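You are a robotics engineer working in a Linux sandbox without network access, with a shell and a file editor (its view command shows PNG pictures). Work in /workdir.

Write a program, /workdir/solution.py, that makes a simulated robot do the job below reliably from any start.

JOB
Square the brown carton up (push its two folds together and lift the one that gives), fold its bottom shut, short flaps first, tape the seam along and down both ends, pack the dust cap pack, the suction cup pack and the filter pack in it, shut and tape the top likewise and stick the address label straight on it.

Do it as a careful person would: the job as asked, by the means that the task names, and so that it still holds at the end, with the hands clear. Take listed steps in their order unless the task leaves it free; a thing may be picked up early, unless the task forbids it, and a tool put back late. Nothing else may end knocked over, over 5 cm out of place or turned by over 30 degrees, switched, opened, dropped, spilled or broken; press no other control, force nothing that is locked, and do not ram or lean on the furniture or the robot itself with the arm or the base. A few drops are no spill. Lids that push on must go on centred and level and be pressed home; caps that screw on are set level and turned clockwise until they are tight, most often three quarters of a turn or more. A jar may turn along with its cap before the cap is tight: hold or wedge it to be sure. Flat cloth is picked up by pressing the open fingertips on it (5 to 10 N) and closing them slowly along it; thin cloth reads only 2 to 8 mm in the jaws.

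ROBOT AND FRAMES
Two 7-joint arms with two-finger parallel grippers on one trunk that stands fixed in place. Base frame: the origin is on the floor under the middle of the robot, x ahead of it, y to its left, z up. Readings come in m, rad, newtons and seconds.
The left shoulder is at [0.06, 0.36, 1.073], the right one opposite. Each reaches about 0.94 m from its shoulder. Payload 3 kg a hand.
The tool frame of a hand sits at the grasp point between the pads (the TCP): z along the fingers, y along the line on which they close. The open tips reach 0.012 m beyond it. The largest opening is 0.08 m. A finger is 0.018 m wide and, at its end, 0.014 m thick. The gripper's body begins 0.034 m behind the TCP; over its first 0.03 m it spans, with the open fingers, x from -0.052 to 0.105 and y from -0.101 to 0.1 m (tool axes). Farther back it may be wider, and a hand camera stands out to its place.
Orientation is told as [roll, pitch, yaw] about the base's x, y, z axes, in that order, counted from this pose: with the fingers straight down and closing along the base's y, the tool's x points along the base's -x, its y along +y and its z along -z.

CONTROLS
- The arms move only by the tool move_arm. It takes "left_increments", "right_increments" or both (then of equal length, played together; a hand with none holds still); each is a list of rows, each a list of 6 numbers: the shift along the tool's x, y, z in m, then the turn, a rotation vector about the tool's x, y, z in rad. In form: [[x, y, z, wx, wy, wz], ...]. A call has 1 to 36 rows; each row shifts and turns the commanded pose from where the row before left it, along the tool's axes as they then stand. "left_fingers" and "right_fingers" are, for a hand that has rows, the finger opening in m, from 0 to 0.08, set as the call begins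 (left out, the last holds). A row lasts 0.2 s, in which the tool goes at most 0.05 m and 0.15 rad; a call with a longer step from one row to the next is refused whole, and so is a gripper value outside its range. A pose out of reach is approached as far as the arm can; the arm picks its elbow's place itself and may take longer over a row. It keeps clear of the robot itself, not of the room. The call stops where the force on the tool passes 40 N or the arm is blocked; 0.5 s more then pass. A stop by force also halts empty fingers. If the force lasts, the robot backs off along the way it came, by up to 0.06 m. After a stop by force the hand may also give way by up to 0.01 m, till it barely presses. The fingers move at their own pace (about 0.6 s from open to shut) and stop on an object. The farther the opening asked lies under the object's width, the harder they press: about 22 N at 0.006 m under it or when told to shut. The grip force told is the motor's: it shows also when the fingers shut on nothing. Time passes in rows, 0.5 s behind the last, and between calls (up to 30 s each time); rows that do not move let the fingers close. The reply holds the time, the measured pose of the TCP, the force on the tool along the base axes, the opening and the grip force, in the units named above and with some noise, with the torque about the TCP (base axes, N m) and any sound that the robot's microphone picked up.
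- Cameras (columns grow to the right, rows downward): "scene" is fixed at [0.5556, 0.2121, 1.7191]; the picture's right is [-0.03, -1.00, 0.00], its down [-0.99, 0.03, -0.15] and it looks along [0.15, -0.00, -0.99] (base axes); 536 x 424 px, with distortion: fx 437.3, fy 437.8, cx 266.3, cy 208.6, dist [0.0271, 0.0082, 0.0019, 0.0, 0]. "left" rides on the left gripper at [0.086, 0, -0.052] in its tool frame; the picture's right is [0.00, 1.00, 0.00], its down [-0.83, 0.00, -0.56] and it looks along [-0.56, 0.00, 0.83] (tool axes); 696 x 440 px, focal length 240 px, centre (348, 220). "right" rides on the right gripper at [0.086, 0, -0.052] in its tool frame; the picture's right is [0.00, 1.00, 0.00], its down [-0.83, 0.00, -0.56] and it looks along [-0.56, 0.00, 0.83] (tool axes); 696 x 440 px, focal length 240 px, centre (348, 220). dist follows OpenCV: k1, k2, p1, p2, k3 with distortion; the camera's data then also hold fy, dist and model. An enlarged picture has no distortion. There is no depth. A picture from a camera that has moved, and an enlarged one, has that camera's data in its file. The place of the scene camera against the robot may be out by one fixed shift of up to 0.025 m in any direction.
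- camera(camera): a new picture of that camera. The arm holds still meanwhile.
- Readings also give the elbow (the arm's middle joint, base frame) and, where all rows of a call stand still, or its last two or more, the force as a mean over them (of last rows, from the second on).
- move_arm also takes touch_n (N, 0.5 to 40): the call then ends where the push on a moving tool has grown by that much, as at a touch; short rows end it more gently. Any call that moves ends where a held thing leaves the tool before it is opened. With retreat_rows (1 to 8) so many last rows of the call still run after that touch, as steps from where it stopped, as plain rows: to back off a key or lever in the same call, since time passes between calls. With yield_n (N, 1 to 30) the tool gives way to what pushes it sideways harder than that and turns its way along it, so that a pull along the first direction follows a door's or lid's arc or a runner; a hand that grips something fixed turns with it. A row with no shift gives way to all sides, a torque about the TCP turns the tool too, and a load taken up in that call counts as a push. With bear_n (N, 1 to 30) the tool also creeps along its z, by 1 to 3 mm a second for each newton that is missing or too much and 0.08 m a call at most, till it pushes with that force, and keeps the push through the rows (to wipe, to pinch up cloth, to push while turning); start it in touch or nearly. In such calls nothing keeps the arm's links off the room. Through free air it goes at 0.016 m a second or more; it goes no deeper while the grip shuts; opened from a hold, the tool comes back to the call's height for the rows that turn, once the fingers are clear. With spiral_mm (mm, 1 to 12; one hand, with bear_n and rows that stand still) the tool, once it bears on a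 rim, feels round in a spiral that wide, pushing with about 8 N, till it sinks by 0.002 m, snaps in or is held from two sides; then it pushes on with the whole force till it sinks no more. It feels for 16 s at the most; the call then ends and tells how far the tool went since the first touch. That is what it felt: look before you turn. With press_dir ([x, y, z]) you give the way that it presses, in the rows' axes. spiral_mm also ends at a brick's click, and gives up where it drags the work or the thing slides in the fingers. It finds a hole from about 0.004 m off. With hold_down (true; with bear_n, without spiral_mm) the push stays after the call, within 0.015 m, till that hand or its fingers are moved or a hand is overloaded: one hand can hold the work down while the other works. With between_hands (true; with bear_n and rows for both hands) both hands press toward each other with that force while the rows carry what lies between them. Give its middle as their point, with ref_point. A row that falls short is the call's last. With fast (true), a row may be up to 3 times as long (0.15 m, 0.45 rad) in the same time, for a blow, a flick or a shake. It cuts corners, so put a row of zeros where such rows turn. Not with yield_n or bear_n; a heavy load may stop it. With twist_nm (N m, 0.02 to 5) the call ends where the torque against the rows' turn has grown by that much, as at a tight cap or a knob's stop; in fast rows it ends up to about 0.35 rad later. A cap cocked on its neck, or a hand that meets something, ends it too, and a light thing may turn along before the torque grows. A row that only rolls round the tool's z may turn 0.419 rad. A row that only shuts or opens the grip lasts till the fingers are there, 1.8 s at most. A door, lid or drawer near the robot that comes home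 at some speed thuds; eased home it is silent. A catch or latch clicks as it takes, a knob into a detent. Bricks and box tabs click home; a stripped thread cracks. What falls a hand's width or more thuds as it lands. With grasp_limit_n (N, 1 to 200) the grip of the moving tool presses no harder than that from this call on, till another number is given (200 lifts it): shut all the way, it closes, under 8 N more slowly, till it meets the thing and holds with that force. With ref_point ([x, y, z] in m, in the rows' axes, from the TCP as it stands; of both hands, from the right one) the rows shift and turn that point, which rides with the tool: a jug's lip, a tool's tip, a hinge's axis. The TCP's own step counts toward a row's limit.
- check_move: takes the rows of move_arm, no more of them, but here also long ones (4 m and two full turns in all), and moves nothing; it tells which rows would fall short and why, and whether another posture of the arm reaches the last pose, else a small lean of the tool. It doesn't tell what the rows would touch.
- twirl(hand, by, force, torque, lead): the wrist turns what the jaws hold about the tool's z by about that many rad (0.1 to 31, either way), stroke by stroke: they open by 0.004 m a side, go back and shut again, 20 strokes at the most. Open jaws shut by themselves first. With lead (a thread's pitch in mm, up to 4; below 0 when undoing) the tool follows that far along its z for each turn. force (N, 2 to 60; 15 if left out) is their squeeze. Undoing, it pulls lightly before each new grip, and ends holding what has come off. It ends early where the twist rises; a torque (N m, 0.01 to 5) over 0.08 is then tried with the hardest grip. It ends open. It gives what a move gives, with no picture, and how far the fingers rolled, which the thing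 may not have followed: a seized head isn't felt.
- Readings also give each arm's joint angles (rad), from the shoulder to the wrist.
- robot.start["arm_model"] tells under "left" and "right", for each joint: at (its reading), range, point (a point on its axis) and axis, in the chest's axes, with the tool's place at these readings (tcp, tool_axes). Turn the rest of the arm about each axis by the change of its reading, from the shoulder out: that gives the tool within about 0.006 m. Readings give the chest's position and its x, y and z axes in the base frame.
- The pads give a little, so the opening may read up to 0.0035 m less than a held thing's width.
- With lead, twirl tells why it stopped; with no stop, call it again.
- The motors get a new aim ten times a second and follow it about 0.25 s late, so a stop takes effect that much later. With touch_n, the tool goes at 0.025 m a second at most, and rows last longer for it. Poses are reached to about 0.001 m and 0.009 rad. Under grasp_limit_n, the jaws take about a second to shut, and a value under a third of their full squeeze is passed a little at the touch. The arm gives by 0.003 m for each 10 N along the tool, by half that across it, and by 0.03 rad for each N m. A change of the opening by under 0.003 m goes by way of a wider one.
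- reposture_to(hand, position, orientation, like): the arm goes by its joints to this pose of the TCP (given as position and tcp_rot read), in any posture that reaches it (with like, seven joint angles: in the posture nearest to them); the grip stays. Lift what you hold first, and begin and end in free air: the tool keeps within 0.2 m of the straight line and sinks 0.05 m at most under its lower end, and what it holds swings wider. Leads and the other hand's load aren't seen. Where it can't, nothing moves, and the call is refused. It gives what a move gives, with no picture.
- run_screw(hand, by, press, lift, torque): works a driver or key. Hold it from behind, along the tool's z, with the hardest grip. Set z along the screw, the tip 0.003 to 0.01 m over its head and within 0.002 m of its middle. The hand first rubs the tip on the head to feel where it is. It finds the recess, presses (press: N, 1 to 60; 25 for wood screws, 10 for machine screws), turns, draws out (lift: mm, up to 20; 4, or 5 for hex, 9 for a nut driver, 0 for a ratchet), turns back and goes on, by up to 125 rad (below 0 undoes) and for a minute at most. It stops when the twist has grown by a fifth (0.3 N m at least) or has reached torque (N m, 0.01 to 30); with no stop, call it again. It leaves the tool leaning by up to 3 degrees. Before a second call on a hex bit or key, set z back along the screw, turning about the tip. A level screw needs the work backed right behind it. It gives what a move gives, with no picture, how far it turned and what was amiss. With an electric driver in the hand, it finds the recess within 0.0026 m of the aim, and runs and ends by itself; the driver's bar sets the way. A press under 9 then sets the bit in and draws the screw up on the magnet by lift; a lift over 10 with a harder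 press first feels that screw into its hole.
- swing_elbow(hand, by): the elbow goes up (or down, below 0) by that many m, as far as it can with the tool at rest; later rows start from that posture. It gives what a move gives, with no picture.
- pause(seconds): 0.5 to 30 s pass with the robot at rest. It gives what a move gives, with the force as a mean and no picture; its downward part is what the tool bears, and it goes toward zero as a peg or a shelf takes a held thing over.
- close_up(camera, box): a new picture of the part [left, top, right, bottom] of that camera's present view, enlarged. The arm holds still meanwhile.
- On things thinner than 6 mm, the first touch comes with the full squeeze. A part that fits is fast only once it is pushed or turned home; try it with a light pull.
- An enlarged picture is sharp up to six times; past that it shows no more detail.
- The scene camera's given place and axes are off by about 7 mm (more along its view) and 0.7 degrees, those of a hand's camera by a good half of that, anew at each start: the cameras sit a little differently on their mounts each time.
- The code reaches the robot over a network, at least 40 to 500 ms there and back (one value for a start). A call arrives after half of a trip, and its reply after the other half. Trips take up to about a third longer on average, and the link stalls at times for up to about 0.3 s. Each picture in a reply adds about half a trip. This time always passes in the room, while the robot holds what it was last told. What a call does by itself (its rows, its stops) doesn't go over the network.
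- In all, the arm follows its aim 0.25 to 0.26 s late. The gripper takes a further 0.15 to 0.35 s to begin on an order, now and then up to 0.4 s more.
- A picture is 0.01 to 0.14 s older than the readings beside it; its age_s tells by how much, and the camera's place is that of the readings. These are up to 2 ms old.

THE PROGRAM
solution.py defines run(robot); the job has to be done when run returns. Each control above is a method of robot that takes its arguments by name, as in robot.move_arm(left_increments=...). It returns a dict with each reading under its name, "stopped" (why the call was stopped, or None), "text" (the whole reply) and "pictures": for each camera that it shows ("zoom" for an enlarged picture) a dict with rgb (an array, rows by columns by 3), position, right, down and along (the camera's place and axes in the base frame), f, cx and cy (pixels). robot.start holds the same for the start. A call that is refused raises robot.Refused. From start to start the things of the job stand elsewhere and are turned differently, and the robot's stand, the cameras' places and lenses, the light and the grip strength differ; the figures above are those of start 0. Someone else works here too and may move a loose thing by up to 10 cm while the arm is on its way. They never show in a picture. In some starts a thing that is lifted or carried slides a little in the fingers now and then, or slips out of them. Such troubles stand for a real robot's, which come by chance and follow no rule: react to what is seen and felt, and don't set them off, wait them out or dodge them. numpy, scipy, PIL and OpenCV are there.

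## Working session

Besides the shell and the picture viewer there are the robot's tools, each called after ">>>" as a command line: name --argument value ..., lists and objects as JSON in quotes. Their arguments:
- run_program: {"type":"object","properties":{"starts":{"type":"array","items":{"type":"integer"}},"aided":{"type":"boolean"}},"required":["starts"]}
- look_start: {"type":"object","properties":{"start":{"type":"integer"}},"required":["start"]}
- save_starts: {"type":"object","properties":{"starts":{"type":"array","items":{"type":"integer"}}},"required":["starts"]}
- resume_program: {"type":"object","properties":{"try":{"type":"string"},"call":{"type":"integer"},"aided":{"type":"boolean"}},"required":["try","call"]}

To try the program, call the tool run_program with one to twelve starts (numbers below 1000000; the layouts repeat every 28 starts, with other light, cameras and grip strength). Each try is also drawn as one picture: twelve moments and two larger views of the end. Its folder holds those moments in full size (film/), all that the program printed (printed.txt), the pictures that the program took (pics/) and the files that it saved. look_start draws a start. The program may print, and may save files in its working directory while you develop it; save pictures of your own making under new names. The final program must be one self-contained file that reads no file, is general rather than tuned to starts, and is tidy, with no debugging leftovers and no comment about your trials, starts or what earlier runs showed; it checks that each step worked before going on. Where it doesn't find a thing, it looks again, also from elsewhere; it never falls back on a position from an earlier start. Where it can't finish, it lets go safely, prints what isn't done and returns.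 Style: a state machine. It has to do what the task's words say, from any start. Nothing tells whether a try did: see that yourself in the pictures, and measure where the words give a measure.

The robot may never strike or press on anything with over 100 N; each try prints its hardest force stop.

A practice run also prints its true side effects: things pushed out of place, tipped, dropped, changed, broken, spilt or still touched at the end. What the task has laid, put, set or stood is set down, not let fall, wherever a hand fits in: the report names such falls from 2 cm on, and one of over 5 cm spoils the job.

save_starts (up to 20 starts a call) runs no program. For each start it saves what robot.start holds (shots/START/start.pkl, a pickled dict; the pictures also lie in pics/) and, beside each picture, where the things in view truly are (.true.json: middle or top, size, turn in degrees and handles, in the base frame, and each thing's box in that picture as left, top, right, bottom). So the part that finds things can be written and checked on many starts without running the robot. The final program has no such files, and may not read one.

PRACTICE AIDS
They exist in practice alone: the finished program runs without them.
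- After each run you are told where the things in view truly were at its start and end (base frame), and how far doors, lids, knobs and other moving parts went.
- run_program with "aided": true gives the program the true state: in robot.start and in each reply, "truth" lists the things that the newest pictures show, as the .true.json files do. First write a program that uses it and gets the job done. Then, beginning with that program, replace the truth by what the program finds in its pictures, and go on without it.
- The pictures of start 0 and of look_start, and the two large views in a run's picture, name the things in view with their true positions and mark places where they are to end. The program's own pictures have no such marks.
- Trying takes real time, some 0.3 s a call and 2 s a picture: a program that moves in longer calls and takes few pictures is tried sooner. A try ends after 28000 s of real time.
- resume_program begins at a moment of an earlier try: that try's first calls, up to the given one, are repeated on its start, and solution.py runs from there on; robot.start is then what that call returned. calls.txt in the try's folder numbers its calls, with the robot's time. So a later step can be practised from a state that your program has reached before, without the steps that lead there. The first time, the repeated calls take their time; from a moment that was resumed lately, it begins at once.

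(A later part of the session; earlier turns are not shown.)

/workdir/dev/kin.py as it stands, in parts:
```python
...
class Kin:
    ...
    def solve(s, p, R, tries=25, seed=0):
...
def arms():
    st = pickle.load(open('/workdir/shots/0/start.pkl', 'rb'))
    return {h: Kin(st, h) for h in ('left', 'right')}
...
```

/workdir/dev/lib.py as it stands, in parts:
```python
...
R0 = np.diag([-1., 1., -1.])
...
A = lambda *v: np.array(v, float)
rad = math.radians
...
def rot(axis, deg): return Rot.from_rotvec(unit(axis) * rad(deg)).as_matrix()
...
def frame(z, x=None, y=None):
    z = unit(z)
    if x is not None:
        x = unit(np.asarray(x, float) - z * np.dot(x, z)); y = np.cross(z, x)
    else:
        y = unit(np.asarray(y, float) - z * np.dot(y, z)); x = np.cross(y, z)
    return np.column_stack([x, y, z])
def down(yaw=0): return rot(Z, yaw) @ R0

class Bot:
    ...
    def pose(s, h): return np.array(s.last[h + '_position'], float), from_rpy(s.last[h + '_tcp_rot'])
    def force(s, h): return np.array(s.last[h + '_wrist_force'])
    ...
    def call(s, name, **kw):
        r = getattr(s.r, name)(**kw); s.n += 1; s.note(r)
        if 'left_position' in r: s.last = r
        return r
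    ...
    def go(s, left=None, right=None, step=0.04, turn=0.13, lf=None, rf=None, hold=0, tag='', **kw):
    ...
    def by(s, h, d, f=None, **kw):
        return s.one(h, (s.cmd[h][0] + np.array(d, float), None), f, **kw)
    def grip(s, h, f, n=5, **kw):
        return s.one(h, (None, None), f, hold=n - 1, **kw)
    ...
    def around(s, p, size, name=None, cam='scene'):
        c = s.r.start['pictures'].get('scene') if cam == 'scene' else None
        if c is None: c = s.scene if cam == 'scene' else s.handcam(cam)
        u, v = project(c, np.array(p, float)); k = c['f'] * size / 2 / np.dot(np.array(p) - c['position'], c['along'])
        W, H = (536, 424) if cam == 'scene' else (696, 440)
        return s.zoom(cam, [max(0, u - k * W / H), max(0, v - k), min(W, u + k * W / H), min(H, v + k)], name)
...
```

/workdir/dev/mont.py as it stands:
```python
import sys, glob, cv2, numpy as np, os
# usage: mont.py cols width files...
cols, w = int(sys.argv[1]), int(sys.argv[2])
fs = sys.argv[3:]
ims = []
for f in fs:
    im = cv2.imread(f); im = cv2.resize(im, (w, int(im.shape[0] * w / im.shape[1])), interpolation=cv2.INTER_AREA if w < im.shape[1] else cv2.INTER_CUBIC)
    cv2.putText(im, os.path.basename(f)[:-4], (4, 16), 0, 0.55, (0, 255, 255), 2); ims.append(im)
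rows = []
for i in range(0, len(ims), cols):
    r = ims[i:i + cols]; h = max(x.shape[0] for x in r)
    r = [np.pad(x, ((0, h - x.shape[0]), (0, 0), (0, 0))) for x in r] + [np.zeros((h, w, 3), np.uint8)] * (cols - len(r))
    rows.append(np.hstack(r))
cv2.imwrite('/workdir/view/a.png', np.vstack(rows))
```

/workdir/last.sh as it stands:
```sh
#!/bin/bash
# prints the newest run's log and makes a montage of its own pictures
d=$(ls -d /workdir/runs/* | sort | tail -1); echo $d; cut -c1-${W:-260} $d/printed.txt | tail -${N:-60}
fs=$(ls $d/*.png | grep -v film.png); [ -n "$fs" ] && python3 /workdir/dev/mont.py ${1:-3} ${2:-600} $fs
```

>>> run_program --starts '[26]' --aided true

```text
start 26: the program ran to its end; ended at 53 s after 29 calls; force stops 2, the hardest at 40 N; side effects: tape gun is still touched; picture: runs/007_start26/film.png
truly, at the start (base frame, m): dust cap pack middle [0.691, -0.008, 0.76], turned 43.0 degrees; brown carton inside top [0.678, 0.38, 0.818], turned -90.0 degrees; suction cup pack middle [0.641, -0.182, 0.758], turned -102.0 degrees; filter pack middle [0.773, -0.157, 0.756], turned -164.0 degrees; address label middle [0.855, -0.005, 0.815], turned -90.0 degrees; brown carton back bottom flap middle [0.634, 0.23, 0.751], turned to 0.0 degrees (shut 90.0, open 0.0); brown carton front bottom flap middle [0.634, 0.38, 0.742], turned to 0.0 degrees (shut 90.0, open 0.0); brown carton right bottom flap middle [0.638, 0.195, 0.744], turned to -0.0 degrees (shut 90.0, open 0.0); brown carton left bottom flap middle [0.638, 0.415, 0.748], turned to 0.0 degrees (shut 90.0, open 0.0); brown carton back wall middle [0.72, 0.23, 0.751], turned to 178.0 degrees (shut 90.0, open 0.0); brown carton right wall middle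 [0.72, 0.194, 0.744], turned to 2.0 degrees (shut 90.0, open 0.0); brown carton left wall middle [0.72, 0.415, 0.748], turned to 2.0 degrees (shut 90.0, open 0.0); brown carton back top flap middle [0.806, 0.23, 0.751], turned to 0.0 degrees (shut 90.0, open 0.0); brown carton right top flap middle [0.803, 0.195, 0.744], turned to -0.0 degrees (shut 90.0, open 0.0); brown carton front top flap middle [0.806, 0.38, 0.742], turned to 0.0 degrees (shut 90.0, open 0.0); brown carton left top flap middle [0.803, 0.415, 0.748], turned to 0.0 degrees (shut 90.0, open 0.0)
truly, at the end (base frame, m): dust cap pack middle [0.686, 0.012, 0.76], turned 43.0 degrees; brown carton inside top [0.678, 0.38, 0.818], turned -90.0 degrees; suction cup pack middle [0.641, -0.182, 0.758], turned -102.0 degrees; filter pack middle [0.773, -0.157, 0.756], turned -164.0 degrees; address label middle [0.855, -0.005, 0.815], turned -90.0 degrees; brown carton left wall middle [0.72, 0.415, 0.748], turned to 2.0 degrees (shut 90.0, open 0.0); red tape gun middle [0.738, 0.617, 0.769], turned -10.0 degrees; brown carton left top flap middle [0.803, 0.415, 0.748], turned to 0.0 degrees (shut 90.0, open 0.0); brown carton left bottom flap middle [0.638, 0.415, 0.748], turned to 0.0 degrees (shut 90.0, open 0.0); brown carton front top flap middle [0.806, 0.38, 0.742], turned to 0.0 degrees (shut 90.0, open 0.0); brown carton front bottom flap middle [0.634, 0.38, 0.742], turned to 0.0 degrees (shut 90.0, open 0.0); brown carton right wall middle [0.72, 0.194, 0.744], turned to 2.0 degrees (shut 90.0, open 0.0); brown carton right bottom flap middle [0.638, 0.195, 0.744], turned to -0.0 degrees (shut 90.0, open 0.0); brown carton back wall middle [0.72, 0.23, 0.751], turned to 178.0 degrees (shut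 90.0, open 0.0); brown carton right top flap middle [0.803, 0.195, 0.744], turned to -0.0 degrees (shut 90.0, open 0.0); brown carton back bottom flap middle [0.634, 0.23, 0.751], turned to 0.0 degrees (shut 90.0, open 0.0)
truly, parts that move: brown carton back bottom flap turns from 90 (shut) to 0 (open) degrees: 0 at the start, 0 to 0 on the way, 0 at the end; brown carton front bottom flap turns from 90 (shut) to 0 (open) degrees: 0 at the start, 0 to 0 on the way, 0 at the end; brown carton right bottom flap turns from 90 (shut) to 0 (open) degrees: -0 at the start, -0 to -0 on the way, -0 at the end; brown carton left bottom flap turns from 90 (shut) to 0 (open) degrees: 0 at the start, 0 to 0 on the way, 0 at the end; brown carton back wall turns from 90 (shut) to 0 (open) degrees: 178 at the start, 178 to 178 on the way, 178 at the end; brown carton right wall turns from 90 (shut) to 0 (open) degrees: 2 at the start, 2 to 2 on the way, 2 at the end; brown carton left wall turns from 90 (shut) to 0 (open) degrees: 2 at the start, 2 to 2 on the way, 2 at the end; brown carton back top flap turns from 90 (shut) to 0 (open) degrees: 0 at the start, 0 to 0 on the way, 0 at the end
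4] 2.0 {'name': 'brown carton inside', 'top': [0.678, 0.38, 0.818], 'size': [0.208, 0.138], 'yaw': -90.0}
   off right [-0.0038 -0.0554 -0.016 ] 0.005
[22] t=35.8  | R p=[0.7162 0.2065 0.8779] F=[0.6, 0.3, 0.3] T=[0.04, 0.02, 0.0] gap=0.0395  right hand out of reach, approached as far as the arm can: row 1 (row 1: the arm is stretched; short by 0.003 m and 0.0 rad) stops so far: 2, the hardest at 40 N
   85 [ 0.2 -0.4  3.3] 2.0 {'name': 'brown carton inside', 'top': [0.678, 0.38, 0.818], 'size': [0.208, 0.138], 'yaw': -90.0}
   off right [-0.0042 -0.0807 -0.015 ] 0.008
[23] t=36.6  | R p=[0.7158 0.2074 0.8789] F=[0.5, 0.5, -0.9] T=[-0.03, -0.02, 0.0] gap=0.0395  right hand out of reach, approached as far as the arm can: row 1 (row 1: the arm is stretched; short by 0.004 m and 0.0 rad) stops so far: 2, the hardest at 40 N
   95 [ 0.1 -0.6  3.3] 2.0 {'name': 'brown carton inside', 'top': [0.678, 0.38, 0.818], 'size': [0.208, 0.138], 'yaw': -90.0}
   off right [-0.0053 -0.1053 -0.0111] 0.007
[24] t=37.5  | R p=[0.7147 0.2085 0.8783] F=[-0.4, -0.5, 0.0] T=[0.03, 0.04, 0.0] gap=0.0395  right hand out of reach, approached as far as the arm can: row 1 (row 1: the arm is stretched; short by 0.004 m and 0.0 rad) stops so far: 2, the hardest at 40 N
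   105 [-0.2 -1.   2.9] 2.0 {'name': 'brown carton inside', 'top': [0.678, 0.38, 0.818], 'size': [0.208, 0.138], 'yaw': -90.0}
   off right [-0.0058 -0.1286 -0.0003] 0.009
[26] t=38.9  | R p=[0.7142 0.2098 0.8801] F=[0.6, 0.5, 0.8] T=[-0.05, -0.02, 0.01] gap=0.0395  right hand out of reach, approached as far as the arm can: row 1 (row 1: the arm is stretched; short by 0.004 m and 0.0 rad) stops so far: 2, the hardest at 40 N
   115 [-0.5 -0.7  3.8] 2.0 {'name': 'brown carton inside', 'top': [0.678, 0.38, 0.818], 'size': [0.208, 0.138], 'yaw': -90.0}
[27] t=42.2  | R p=[0.7139 0.0904 0.9097] F=[-0.4, 0.7, 1.6] T=[-0.04, -0.03, -0.04] gap=0.0395  stops so far: 2, the hardest at 40 N
   TRUTH back bottom flap:0.0; back top flap:0.0; back wall:178.0; front bottom flap:0.0; front top flap:0.0; inside:[0.678, 0.38, 0.818] yaw -90.0 tilt None; left bottom flap:0.0; left top flap:0.0; left wall:2.0; right bottom flap:-0.0; right top flap:-0.0; right wall:2.0
   TRUTH back bottom flap:0.0; back top flap:0.0; back wall:178.0; front bottom flap:0.0; front top flap:0.0; inside:[0.678, 0.38, 0.818] yaw -90.0 tilt None; left bottom flap:0.0; left top flap:0.0; left wall:2.0; right bottom flap:-0.0; right top flap:-0.0; right wall:2.0
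```

```bash
W=200 N=48 /workdir/last.sh 3 536 | head -28
```

```text
/workdir/runs/007_start26
[6] t=13.5  | L p=[0.7272 0.5063 0.7811] F=[-0.4, -1.8, 3.2] T=[0.37, 0.0, 0.06] gap=0.0401  stops so far: 2, the hardest at 40 N
2.0
[7] t=14.8  | R p=[0.7238 0.1206 0.7766] F=[-0.1, 0.2, 0.7] T=[-0.07, 0.01, -0.04] gap=0.0395  stops so far: 2, the hardest at 40 N
[7] t=14.8  | L p=[0.7273 0.5063 0.7811] F=[-0.9, -1.9, 3.6] T=[0.35, 0.03, 0.05] gap=0.0401  stops so far: 2, the hardest at 40 N
2.0
[8] t=16.1  | R p=[0.7242 0.1229 0.7768] F=[0.2, 0.1, 0.7] T=[-0.03, 0.02, -0.01] gap=0.0395  stops so far: 2, the hardest at 40 N
[8] t=16.1  | L p=[0.7272 0.5063 0.7811] F=[-0.7, -2.3, 3.9] T=[0.35, 0.03, 0.04] gap=0.0401  stops so far: 2, the hardest at 40 N
2.0
[9] t=17.3  | R p=[0.7241 0.1251 0.7779] F=[-0.2, 0.2, -0.5] T=[-0.01, -0.01, -0.04] gap=0.0395  stops so far: 2, the hardest at 40 N
[9] t=17.3  | L p=[0.7273 0.5063 0.7811] F=[-0.2, -0.7, 4.8] T=[0.35, 0.01, 0.06] gap=0.0401  stops so far: 2, the hardest at 40 N
2.0
[10] t=18.6  | R p=[0.7239 0.1266 0.7785] F=[-0.2, 0.3, -0.1] T=[0.01, -0.04, 0.0] gap=0.0395  stops so far: 2, the hardest at 40 N
[10] t=18.6  | L p=[0.7273 0.5063 0.7811] F=[0.1, -1.1, 3.1] T=[0.42, 0.05, 0.07] gap=0.0401  stops so far: 2, the hardest at 40 N
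2.0
   off right [0.0027 0.0013 0.0127] 0.032
[12] t=20.6  | R p=[0.7227 0.1269 0.7813] F=[2.2, 0.8, 15.5] T=[-1.77, 0.07, 0.21] gap=0.0395  stops so far: 2, the hardest at 40 N
   5 [-0.4 -0.5  3.1] 2.0 {'name': 'brown carton inside', 'top': [0.678, 0.38, 0.818], 'size': [0.208, 0.138], 'yaw': -90.0}
[13] t=22.3  | R p=[0.7185 0.1304 0.7866] F=[1.0, 0.4, 10.0] T=[-1.06, 0.0, 0.2] gap=0.0395  stops so far: 2, the hardest at 40 N
   15 [ 0.5 -0.8  4. ] 2.0 {'name': 'brown carton inside', 'top': [0.678, 0.38, 0.818], 'size': [0.208, 0.138], 'yaw': -90.0}
   off right [-0.0021 -0.0009 -0.0122] 0.048
[14] t=24.4  | R p=[0.7179 0.1382 0.8027] F=[0.1, -0.5, 0.1] T=[-0.02, 0.04, 0.02] gap=0.0395  stops so far: 2, the hardest at 40 N
   25 [-0.3 -1.7  3.1] 2.0 {'name': 'brown carton inside', 'top': [0.678, 0.38, 0.818], 'size': [0.208, 0.138], 'yaw': -90.0}
[16] t=27.4  | R p=[0.7199 0.1512 0.8354] F=[-0.5, -0.2, -0.6] T=[-0.01, -0.02, -0.02] gap=0.0395  stops so far: 2, the hardest at 40 N
   35 [-0.3 -0.5  4. ] 2.0 {'name': 'brown carton inside', 'top': [0.678, 0.38, 0.818], 'size': [0.208, 0.138], 'yaw': -90.0}
[17] t=29.5  | R p=[0.7194 0.1687 0.8537] F=[-0.6, -0.2, -0.6] T=[0.0, 0.02, -0.01] gap=0.0395  stops so far: 2, the hardest at 40 N
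   45 [-0.1 -0.5  3.9] 2.0 {'name': 'brown carton inside', 'top': [0.678, 0.38, 0.818], 'size': [0.208, 0.138], 'yaw': -90.0}
[18] t=31.6  | R p=[0.7195 0.1882 0.8678] F=[0.1, 0.8, -0.6] T=[0.02, -0.02, 0.04] gap=0.0395  stops so far: 2, the hardest at 40 N
```

View /workdir/view/a.png

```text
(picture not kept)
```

```bash
cd /workdir/dev && cat > scan1.py <<'EOF'
from kin import *
K=arms()
def t(h,p,R,tag):
    s=K[h].solve(p,R,tries=12)
    print(tag,h,p, 'none' if not s else ('m=%.2f'%s[0][0],s[0][1].round(2),s[0][2].round(2)))
for p in ([0.645,0.09,0.757],[0.62,0.0,0.757]):
  for tilt in (0,25,45):
    t('right',p,rot(X,tilt)@down(-90),'camtop tilt%d'%tilt)
for p in ([0.645,0.47,0.757],[0.645,0.2,0.95]):
  for tilt in (0,25,45):
    t('left',p,rot(X,-tilt)@down(90),'camtop tilt%d'%tilt)
for roll in range(0,360,45):
    t('right',[0.645,0.1,0.87],frame(Y,x=rot(Y,roll)@Z),'horiz roll%d'%roll)
for roll in range(0,360,45):
    t('left',[0.645,0.27,0.87],frame(-Y,x=rot(Y,roll)@Z),'horiz roll%d'%roll)
EOF
time python3 scan1.py
```

```text
camtop tilt0 right [0.645, 0.09, 0.757] ('m=0.28', array([ 1.24,  1.31, -0.91,  1.23,  1.05,  1.08,  1.8 ]), array([ 0.23, -0.08,  1.11]))
camtop tilt25 right [0.645, 0.09, 0.757] ('m=0.67', array([ 1.01,  1.05, -0.51,  1.44,  1.24,  0.78,  1.41]), array([ 0.26, -0.12,  1.17]))
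camtop tilt45 right [0.645, 0.09, 0.757] ('m=0.76', array([0.57, 0.97, 0.02, 1.5 , 1.33, 0.64, 1.03]), array([ 0.32, -0.19,  1.18]))
camtop tilt0 right [0.62, 0.0, 0.757] ('m=0.50', array([ 1.33,  1.16, -0.92,  1.62,  1.1 ,  0.96,  1.57]), array([ 0.2 , -0.07,  1.15]))
camtop tilt25 right [0.62, 0.0, 0.757] ('m=0.87', array([ 0.87,  0.85, -0.37,  1.75,  1.21,  0.66,  1.2 ]), array([ 0.27, -0.16,  1.22]))
camtop tilt45 right [0.62, 0.0, 0.757] ('m=0.91', array([0.47, 0.82, 0.01, 1.78, 1.42, 0.68, 0.82]), array([ 0.32, -0.23,  1.23]))
camtop tilt0 left [0.645, 0.47, 0.757] ('m=1.00', array([ 0.22,  0.73, -0.39,  1.98,  0.52,  0.53,  1.04]), array([0.33, 0.33, 1.26]))
camtop tilt25 left [0.645, 0.47, 0.757] ('m=1.00', array([-0.37,  0.72,  0.11,  1.88,  0.52,  0.74,  0.86]), array([0.32, 0.45, 1.26]))
camtop tilt45 left [0.645, 0.47, 0.757] ('m=0.90', array([-0.41,  0.83,  0.05,  1.72,  0.79,  1.09,  0.64]), array([0.33, 0.47, 1.23]))
camtop tilt0 left [0.645, 0.2, 0.95] ('m=0.68', array([ 1.27,  0.64, -1.13,  1.94,  0.69,  1.01,  1.4 ]), array([0.19, 0.17, 1.31]))
camtop tilt25 left [0.645, 0.2, 0.95] ('m=0.93', array([ 0.95,  0.44, -0.85,  1.99,  0.94,  1.01,  1.14]), array([0.22, 0.25, 1.34]))
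camtop tilt45 left [0.645, 0.2, 0.95] ('m=1.05', array([ 0.88,  0.51, -0.89,  1.99,  1.3 ,  1.28,  0.89]), array([0.24, 0.25, 1.32]))
horiz roll0 right [0.645, 0.1, 0.87] ('m=0.79', array([0.19, 0.94, 0.32, 1.59, 1.75, 1.14, 0.55]), array([ 0.35, -0.28,  1.2 ]))
horiz roll45 right [0.645, 0.1, 0.87] ('m=0.75', array([0.1 , 0.97, 0.43, 1.59, 1.68, 1.08, 1.32]), array([ 0.36, -0.29,  1.19]))
horiz roll90 right [0.645, 0.1, 0.87] none
horiz roll135 right [0.645, 0.1, 0.87] ('m=0.36', array([ 0.67,  0.93, -0.29,  1.62,  2.1 ,  1.46, -3.28]), array([ 0.31, -0.19,  1.2 ]))
horiz roll180 right [0.645, 0.1, 0.87] ('m=0.81', array([ 0.27,  0.92,  0.21,  1.6 ,  1.81,  1.21, -2.58]), array([ 0.34, -0.26,  1.2 ]))
horiz roll225 right [0.645, 0.1, 0.87] ('m=0.81', array([ 0.27,  0.92,  0.21,  1.6 ,  1.81,  1.21, -1.8 ]), array([ 0.34, -0.26,  1.2 ]))
horiz roll270 right [0.645, 0.1, 0.87] ('m=0.82', array([ 0.32,  0.91,  0.15,  1.6 ,  1.85,  1.24, -1.01]), array([ 0.34, -0.25,  1.2 ]))
horiz roll315 right [0.645, 0.1, 0.87] ('m=0.79', array([ 0.2 ,  0.94,  0.31,  1.59,  1.76,  1.15, -0.24]), array([ 0.35, -0.28,  1.2 ]))
horiz roll0 left [0.645, 0.27, 0.87] ('m=0.92', array([-0.2 ,  0.8 , -0.01,  1.8 ,  1.39,  1.69,  0.53]), array([0.34, 0.42, 1.23]))
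horiz roll45 left [0.645, 0.27, 0.87] ('m=0.78', array([ 0.02,  0.83, -0.27,  1.79,  1.53,  1.82,  1.3 ]), array([0.35, 0.38, 1.23]))
horiz roll90 left [0.645, 0.27, 0.87] ('m=0.11', array([-1.27,  1.62,  1.23,  1.9 ,  0.07,  0.94, -3.52]), array([0.23, 0.64, 1.03]))
horiz roll135 left [0.645, 0.27, 0.87] ('m=0.52', array([-1.06,  1.21,  0.99,  1.87,  0.64,  1.09, -3.1 ]), array([0.27, 0.6 , 1.14]))
horiz roll180 left [0.645, 0.27, 0.87] ('m=0.92', array([-0.24,  0.8 ,  0.03,  1.8 ,  1.37,  1.66, -2.61]), array([0.34, 0.42, 1.23]))
horiz roll225 left [0.645, 0.27, 0.87] ('m=0.92', array([-0.17,  0.81, -0.06,  1.8 ,  1.42,  1.71, -1.83]), array([0.34, 0.41, 1.23]))
horiz roll270 left [0.645, 0.27, 0.87] ('m=0.92', array([-0.24,  0.8 ,  0.03,  1.8 ,  1.37,  1.66, -1.04]), array([0.34, 0.42, 1.23]))
horiz roll315 left [0.645, 0.27, 0.87] ('m=0.92', array([-0.21,  0.8 ,  0.  ,  1.8 ,  1.39,  1.68, -0.26]), array([0.34, 0.42, 1.23]))
real	0m14.619s
user	0m12.966s
sys	0m0.280s
```

```bash
cd /workdir && cat >> dev/lib.py <<'EOF'
def wrap(a, mid=0, period=360): return (a - mid + period / 2) % period - period / 2 + mid
def movepack(b, name, to, yaw=0):
    t = b.truth[name]; c = np.array(t['centre']); y = wrap(t['yaw'], 45, 180); z = 0.74 + t['size'][2] - 0.016
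    b.go(right=[([c[0], c[1], 0.86], down(y)), ([c[0], c[1], z], None)], rf=0.08)
    b.grip('right', 0.0)
    b.go(right=[([c[0], c[1], 0.86], None), ([to[0], to[1], 0.86], down(yaw)), ([to[0], to[1], z + 0.001], None)])
    b.grip('right', 0.08, 3); b.by('right', [0, 0, 0.1])
def ang(b): return ' '.join('%s=%s' % (''.join(w[0] for w in n.split()[2:]), t['now']) for n, t in sorted(b.truth.items()) if 'now' in t and ('flap' in n or 'left' in n))
EOF
sed -i "s/extra = \[l for l in r\['text'\].split('\\\\n') if not l.startswith((/extra = [l[:150] for l in r['text'].split('\\\\n') if not l.startswith(('stops so', 'stopped in', /" dev/lib.py
cat > solution.py <<'EOF'
import sys; sys.path.insert(0,'/workdir/dev')
from lib import *
def run(robot):
    b=Bot(robot,False)
    b.go(left=([0.5,0.5,1.0],down(0)))
    movepack(b,'dust cap pack',[0.57,-0.17],90)
    t=b.truth['brown carton inside']; yaw=t['yaw']; e=rot(Z,yaw)@X; n=np.cross(Z,e)
    c=np.array(t['top'])+0.042*n; c[2]=0.74
    Q=rot(Z,yaw+90)
    RL=Q@rot(X,-20)@down(90); RR=Q@rot(X,40)@down(-90)
    fl=c-0.11*e; fr=c+0.26*e; hinge=c+0.11*e
    b.v=True
    b.go(left=([0.6,0.45,0.95],RL),right=[([0.55,-0.1,0.95],down(-20)),([0.6,0.0,0.95],RR)],lf=0.04,rf=0.04)
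    b.go(left=[(fl-0.03*e+0.1*Z,RL),(fl-0.03*e+0.0165*Z,RL)],right=[(fr+0.03*e+0.1*Z,RR),(fr+0.03*e+0.017*Z,RR)])
    b.go(left=(fl-0.016*e+0.0165*Z,RL),right=(fr+0.017*e+0.017*Z,RR),step=0.004)
    for i in range(5):
        b.by('left',0.002*e+0.0003*Z,hold=2); print(b.force('right'),b.truth['brown carton left wall']['now'])
    b.around(c+0.07*e,0.45,'a1')
    for th in (3,6,10,15,25,40,55,70,80,90,100):
        r=0.22+0.004-0.012*min(1,th/40)
        p=hinge+r*(-e*math.cos(rad(th))+Z*math.sin(rad(th)))+Z*0.0165*math.cos(rad(th))-e*0.014*math.sin(rad(th))
        b.go(left=(p,Q@rot(X,-20-th*0.4)@down(90)),step=0.007,hold=2); print('  ',th,b.force('right'),b.truth['brown carton left wall']['now'],b.truth['brown carton inside']['top'])
        if th in (25,70,100): b.around(c+0.15*e+0.08*Z,0.45,'a2_%03d'%th)
    b.by('left',-0.15*e,step=0.01)
    b.around(c+0.15*e+0.08*Z,0.45,'a3'); print(ang(b))
    b.call('pause',seconds=10); print(ang(b))
EOF
```

```text
(no output)
```

>>> run_program --starts '[10]' --aided true

```text
start 10: the program ran to its end; ended at 72 s after 32 calls; force stops 0; side effects: none; picture: runs/008_start10/film.png
truly, at the start (base frame, m): dust cap pack middle [0.645, 0.002, 0.76], turned -34.0 degrees; brown carton inside top [0.602, 0.356, 0.818], turned -89.0 degrees; suction cup pack middle [0.82, -0.082, 0.758], turned 80.0 degrees; filter pack middle [0.662, -0.128, 0.756], turned 153.0 degrees; address label middle [0.866, 0.04, 0.815], turned -85.0 degrees; brown carton left bottom flap middle [0.561, 0.391, 0.748], turned to 0.0 degrees (shut 90.0, open 0.0); brown carton left wall middle [0.644, 0.392, 0.748], turned to 2.0 degrees (shut 90.0, open 0.0); brown carton front bottom flap middle [0.558,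 0.356, 0.742], turned to 0.0 degrees (shut 90.0, open 0.0); brown carton left top flap middle [0.726, 0.393, 0.748], turned to 0.0 degrees (shut 90.0, open 0.0); brown carton front top flap middle [0.73, 0.358, 0.742], turned to 0.0 degrees (shut 90.0, open 0.0); brown carton back bottom flap middle [0.56, 0.206, 0.751], turned to 0.0 degrees (shut 90.0, open 0.0); brown carton back wall middle [0.646, 0.207, 0.751], turned to 178.0 degrees (shut 90.0, open 0.0); brown carton right bottom flap middle [0.564, 0.171, 0.744], turned to -0.0 degrees (shut 90.0, open 0.0); brown carton right wall middle [0.647, 0.172, 0.744], turned to 2.0 degrees (shut 90.0, open 0.0); brown carton back top flap middle [0.732, 0.208, 0.751], turned to 0.0 degrees (shut 90.0, open 0.0); brown carton right top flap middle [0.729, 0.173, 0.744], turned to -0.0 degrees (shut 90.0, open 0.0)
truly, at the end (base frame, m): dust cap pack middle [0.569, -0.169, 0.76], turned 90.0 degrees; brown carton inside top [0.602, 0.356, 0.818], turned -89.0 degrees; suction cup pack middle [0.82, -0.082, 0.758], turned 80.0 degrees; filter pack middle [0.662, -0.128, 0.756], turned 153.0 degrees; address label middle [0.866, 0.04, 0.815], turned -85.0 degrees; brown carton right top flap middle [0.729, 0.173, 0.744], turned to -0.0 degrees (shut 90.0, open 0.0); brown carton right bottom flap middle [0.564, 0.17, 0.744], turned to -0.0 degrees (shut 90.0, open 0.0); brown carton back wall middle [0.646, 0.207, 0.751], turned to 178.0 degrees (shut 90.0, open 0.0); brown carton back top flap middle [0.732, 0.208, 0.751], turned to 0.0 degrees (shut 90.0, open 0.0); brown carton back bottom flap middle [0.56, 0.206, 0.751], turned to 0.0 degrees (shut 90.0, open 0.0); brown carton left wall middle [0.644,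 0.392, 0.748], turned to 2.0 degrees (shut 90.0, open 0.0); brown carton left bottom flap middle [0.561, 0.391, 0.748], turned to 0.0 degrees (shut 90.0, open 0.0); brown carton left top flap middle [0.726, 0.393, 0.748], turned to 0.0 degrees (shut 90.0, open 0.0); brown carton front bottom flap middle [0.558, 0.355, 0.742], turned to 0.0 degrees (shut 90.0, open 0.0); brown carton front top flap middle [0.73, 0.358, 0.742], turned to 0.0 degrees (shut 90.0, open 0.0); label feeder middle [0.892, 0.042, 0.777], turned -85.0 degrees
truly, parts that move: brown carton left bottom flap turns from 90 (shut) to 0 (open) degrees: 0 at the start, 0 to 0 on the way, 0 at the end; brown carton left wall turns from 90 (shut) to 0 (open) degrees: 2 at the start, 2 to 2 on the way, 2 at the end; brown carton front bottom flap turns from 90 (shut) to 0 (open) degrees: 0 at the start, 0 to 0 on the way, 0 at the end; brown carton left top flap turns from 90 (shut) to 0 (open) degrees: 0 at the start, 0 to 0 on the way, 0 at the end; brown carton front top flap turns from 90 (shut) to 0 (open) degrees: 0 at the start, 0 to 0 on the way, 0 at the end; brown carton back bottom flap turns from 90 (shut) to 0 (open) degrees: 0 at the start, 0 to 0 on the way, 0 at the end; brown carton back wall turns from 90 (shut) to 0 (open) degrees: 178 at the start, 178 to 178 on the way, 178 at the end; brown carton right bottom flap turns from 90 (shut) to 0 (open) degrees: -0 at the start, -0 to -0 on the way, -0 at the end
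=0.0401 | R p=[0.6492 0.0796 0.7553] F=[0.7, -0.3, 0.3] T=[-0.03, 0.03, -0.01] gap=0.0398  
[10] t=26.0  | L p=[0.6422 0.48   0.757 ] F=[-0.4, -0.5, -0.3] T=[0.02, 0.01, -0.03] gap=0.0401  
[0.2 0.4 0.1] 2.0
[11] t=27.3  | L p=[0.6423 0.4786 0.7572] F=[-1.1, 0.0, 0.4] T=[-0.01, 0.03, 0.02] gap=0.0401  
[-0.3 -0.1  0.7] 2.0
[12] t=28.6  | L p=[0.642  0.4761 0.7572] F=[0.8, -0.5, 0.0] T=[-0.01, -0.03, -0.03] gap=0.0401  
[-0.2 -0.5  0.7] 2.0
[13] t=29.9  | L p=[0.6418 0.4736 0.7583] F=[0.9, 0.4, -0.5] T=[-0.01, 0.03, 0.01] gap=0.0401  
[0.3 0.  0. ] 2.0
[14] t=31.3  | L p=[0.6416 0.4713 0.7583] F=[-0.1, 0.1, 0.5] T=[0.01, 0.0, -0.01] gap=0.0401  
[-0.3  0.2 -0.7] 2.0
[16] t=33.2  | L p=[0.6421 0.4697 0.7688] F=[0.5, 0.1, -0.9] T=[-0.01, -0.01, 0.01] gap=0.0401  
   3 [-0.2  0.3 -0.9] 2.0 [0.602, 0.356, 0.818]
[17] t=34.7  | L p=[0.6431 0.469  0.7792] F=[-0.4, 1.2, 0.6] T=[0.0, 0.02, 0.0] gap=0.0401  
   6 [ 1.  -0.6  0.6] 2.0 [0.602, 0.356, 0.818]
[18] t=36.4  | L p=[0.6426 0.4663 0.7953] F=[0.3, 0.8, 0.7] T=[0.01, 0.0, 0.02] gap=0.0401  
   10 [0.  0.2 0. ] 2.0 [0.602, 0.356, 0.818]
[19] t=38.1  | L p=[0.6426 0.4615 0.8134] F=[0.3, 0.0, -0.5] T=[0.04, -0.02, -0.02] gap=0.0401  
   15 [-0.2 -0.7 -0.1] 2.0 [0.602, 0.356, 0.818]
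[20] t=40.5  | L p=[0.6417 0.4482 0.8467] F=[1.1, -0.2, -0.2] T=[-0.07, 0.02, 0.01] gap=0.0401  
   25 [-0.1 -0.4  0.5] 2.0 [0.602, 0.356, 0.818]
[22] t=43.6  | L p=[0.6444 0.4177 0.8902] F=[-0.2, -0.2, 0.1] T=[0.01, -0.01, 0.0] gap=0.0401  
   40 [0.3 0.1 0.9] 2.0 [0.602, 0.356, 0.818]
[23] t=46.3  | L p=[0.6439 0.3796 0.9234] F=[-0.4, -0.3, 0.4] T=[-0.02, 0.02, 0.02] gap=0.0401  
   55 [ 0.  -0.2  0.4] 2.0 [0.602, 0.356, 0.818]
[24] t=49.0  | L p=[0.6452 0.3321 0.9437] F=[-0.3, 0.1, -0.1] T=[-0.02, 0.01, 0.01] gap=0.0401  
   70 [ 0.  -0.1  0.1] 2.0 [0.602, 0.356, 0.818]
[26] t=51.7  | L p=[0.6455 0.2968 0.9505] F=[0.7, 1.1, -0.1] T=[-0.02, -0.02, 0.02] gap=0.0401  
   80 [-0.2  0.6 -0.8] 2.0 [0.602, 0.356, 0.818]
[27] t=54.0  | L p=[0.6461 0.2611 0.9521] F=[0.5, 0.5, -0.3] T=[-0.01, 0.01, 0.01] gap=0.0401  
   90 [-0.1  0.2  0.8] 2.0 [0.602, 0.356, 0.818]
[28] t=56.4  | L p=[0.6465 0.2225 0.9455] F=[0.3, 0.0, 0.8] T=[0.01, -0.01, 0.01] gap=0.0401  
   100 [ 0.9 -0.1 -0.5] 2.0 [0.602, 0.356, 0.818]
[30] t=60.4  | L p=[0.6422 0.3747 0.9465] F=[0.4, 0.7, 0.5] T=[0.0, 0.0, -0.01] gap=0.0401  
bbf=0.0 btf=0.0 fbf=0.0 ftf=0.0 lbf=0.0 ltf=0.0 lw=2.0 rbf=-0.0 rtf=-0.0
bbf=0.0 btf=0.0 fbf=0.0 ftf=0.0 lbf=0.0 ltf=0.0 lw=2.0 rbf=-0.0 rtf=-0.0
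```

```bash
W=200 N=48 /workdir/last.sh 3 536 | head -16
```

```text
/workdir/runs/008_start10
[7] t=21.0  | L p=[0.5993 0.4497 0.9509] F=[0.6, 0.5, 0.4] T=[-0.01, 0.03, 0.02] gap=0.0401 | R p=[ 0.6006 -0.0007  0.9511] F=[0.2, 0.3, -0.3] T=[0.02, 0.01, 0.05] gap=0.0397  
[8] t=23.1  | L p=[0.6419 0.4954 0.7584] F=[-0.5, -0.3, 0.4] T=[0.0, -0.01, 0.01] gap=0.0401 | R p=[0.649  0.0665 0.7552] F=[-2.7, -1.1, 2.9] T=[-0.04, -0.01, -0.01] gap=0.0396  
[9] t=24.6  | L p=[0.6417 0.4817 0.7569] F=[0.7, 0.7, -0.9] T=[0.01, -0.03, 0.02] gap=0.0401 | R p=[0.6492 0.0796 0.7553] F=[0.7, -0.3, 0.3] T=[-0.03, 0.03, -0.01] gap=0.0398  
[10] t=26.0  | L p=[0.6422 0.48   0.757 ] F=[-0.4, -0.5, -0.3] T=[0.02, 0.01, -0.03] gap=0.0401  
[0.2 0.4 0.1] 2.0
[11] t=27.3  | L p=[0.6423 0.4786 0.7572] F=[-1.1, 0.0, 0.4] T=[-0.01, 0.03, 0.02] gap=0.0401  
[-0.3 -0.1  0.7] 2.0
[12] t=28.6  | L p=[0.642  0.4761 0.7572] F=[0.8, -0.5, 0.0] T=[-0.01, -0.03, -0.03] gap=0.0401  
[-0.2 -0.5  0.7] 2.0
[13] t=29.9  | L p=[0.6418 0.4736 0.7583] F=[0.9, 0.4, -0.5] T=[-0.01, 0.03, 0.01] gap=0.0401  
[0.3 0.  0. ] 2.0
[14] t=31.3  | L p=[0.6416 0.4713 0.7583] F=[-0.1, 0.1, 0.5] T=[0.01, 0.0, -0.01] gap=0.0401  
[-0.3  0.2 -0.7] 2.0
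[16] t=33.2  | L p=[0.6421 0.4697 0.7688] F=[0.5, 0.1, -0.9] T=[-0.01, -0.01, 0.01] gap=0.0401  
   3 [-0.2  0.3 -0.9] 2.0 [0.602, 0.356, 0.818]
```

View /workdir/view/a.png

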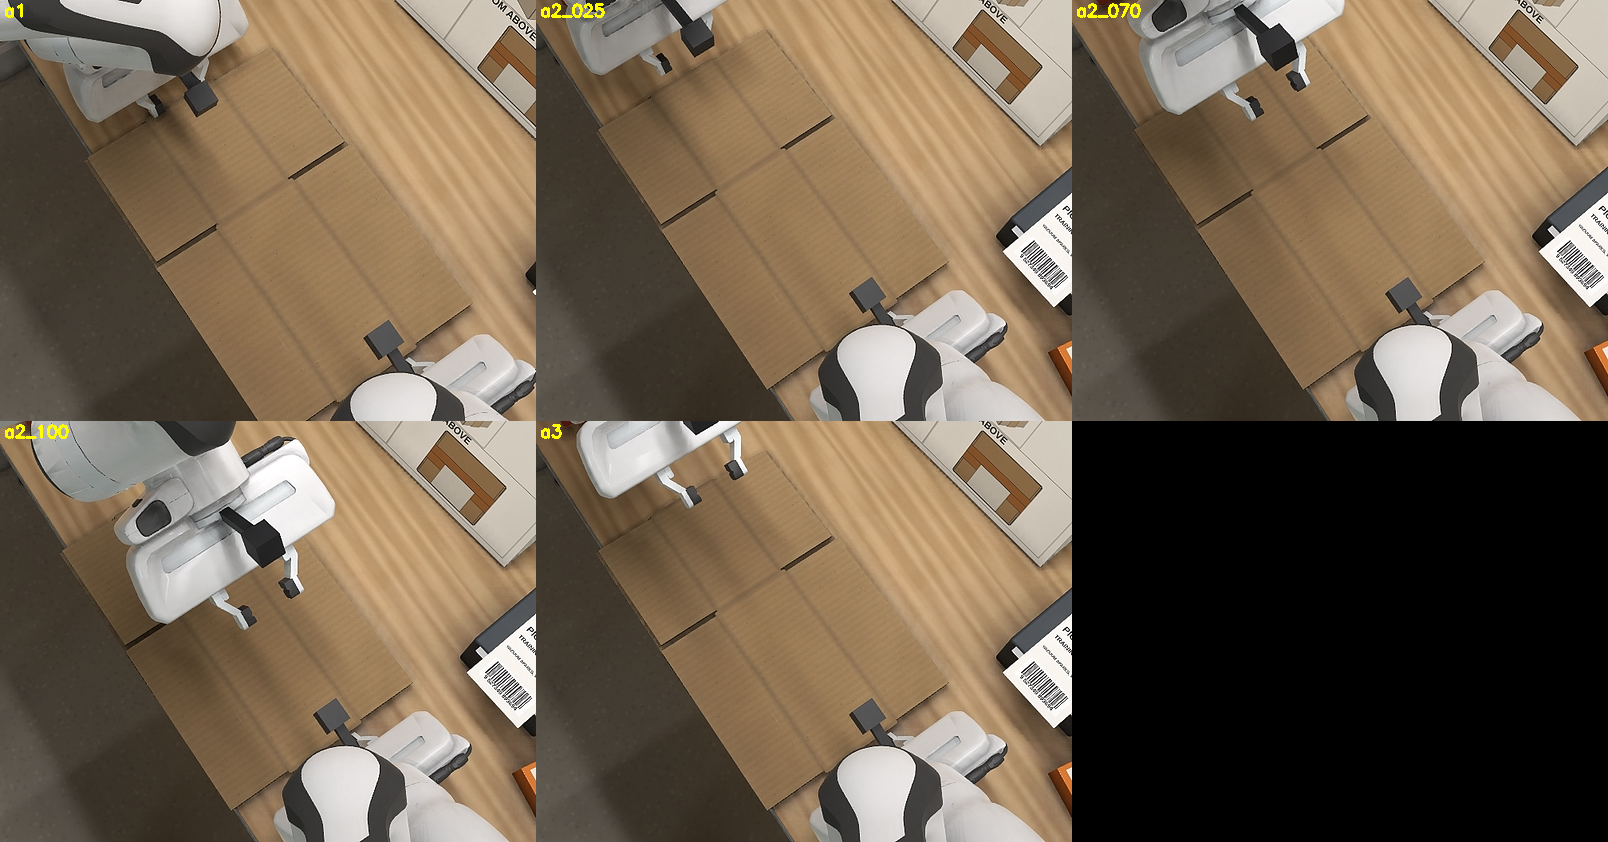

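```bash
cd /workdir && cat > solution.py <<'EOF'
import sys; sys.path.insert(0,'/workdir/dev')
from lib import *
def run(robot):
    b=Bot(robot,False)
    b.go(left=([0.5,0.5,1.0],down(0)))
    movepack(b,'dust cap pack',[0.57,-0.17],90)
    t=b.truth['brown carton inside']; yaw=t['yaw']; e=rot(Z,yaw)@X; n=np.cross(Z,e)
    c=np.array(t['top'])+0.042*n; c[2]=0.74
    Q=rot(Z,yaw+90)
    RR=Q@rot(X,40)@down(-90)
    def L(p,tilt):
        R=Q@rot(X,-tilt)@R0
        return p-R@A(0,0.04,0.0115),R
    fl=c-0.11*e; fr=c+0.26*e; hinge=c+0.11*e
    b.go(left=L(A(0.6,0.48,0.95),10),right=[([0.55,-0.1,0.95],down(-20)),([0.6,0.0,0.95],RR)],lf=0.08,rf=0.04)
    b.go(left=[L(fl-0.012*e+0.1*Z,10),L(fl-0.012*e+0.01*Z,10)],right=[(fr+0.03*e+0.1*Z,RR),(fr+0.03*e+0.025*Z,RR)])
    b.go(left=L(fl-0.012*e+0.003*Z,10),right=(fr+0.025*e+0.016*Z,RR),step=0.004)
    b.go(left=L(fl-0.003*e+0.003*Z,10),right=(fr+0.014*e+0.016*Z,RR),step=0.004)
    def rep(s): print(s,b.pose('left')[0],b.force('left'),b.force('right'),b.truth['brown carton left wall']['now'],b.truth['brown carton inside']['top'],b.last['stopped'])
    for i in range(6):
        b.by('left',0.002*e,hold=2); rep(i)
    b.around(c+0.07*e,0.45,'a1')
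    for th in (2,4,6,10,15,25,40,55,70,80,90,100):
        r=0.22-0.009-0.012*min(1,th/40)
        p=hinge+r*(-e*math.cos(rad(th))+Z*math.sin(rad(th)))+Z*0.003
        b.go(left=L(p,10+th*0.4),step=0.007,hold=2); rep(th)
        if th in (25,70,100): b.around(c+0.15*e+0.08*Z,0.45,'a2_%03d'%th)
    b.by('left',-0.15*e+0.03*Z,step=0.01)
    b.around(c+0.15*e+0.08*Z,0.45,'a3'); print(ang(b))
    b.call('pause',seconds=10); print(ang(b))
EOF
```

```text
(no output)
```

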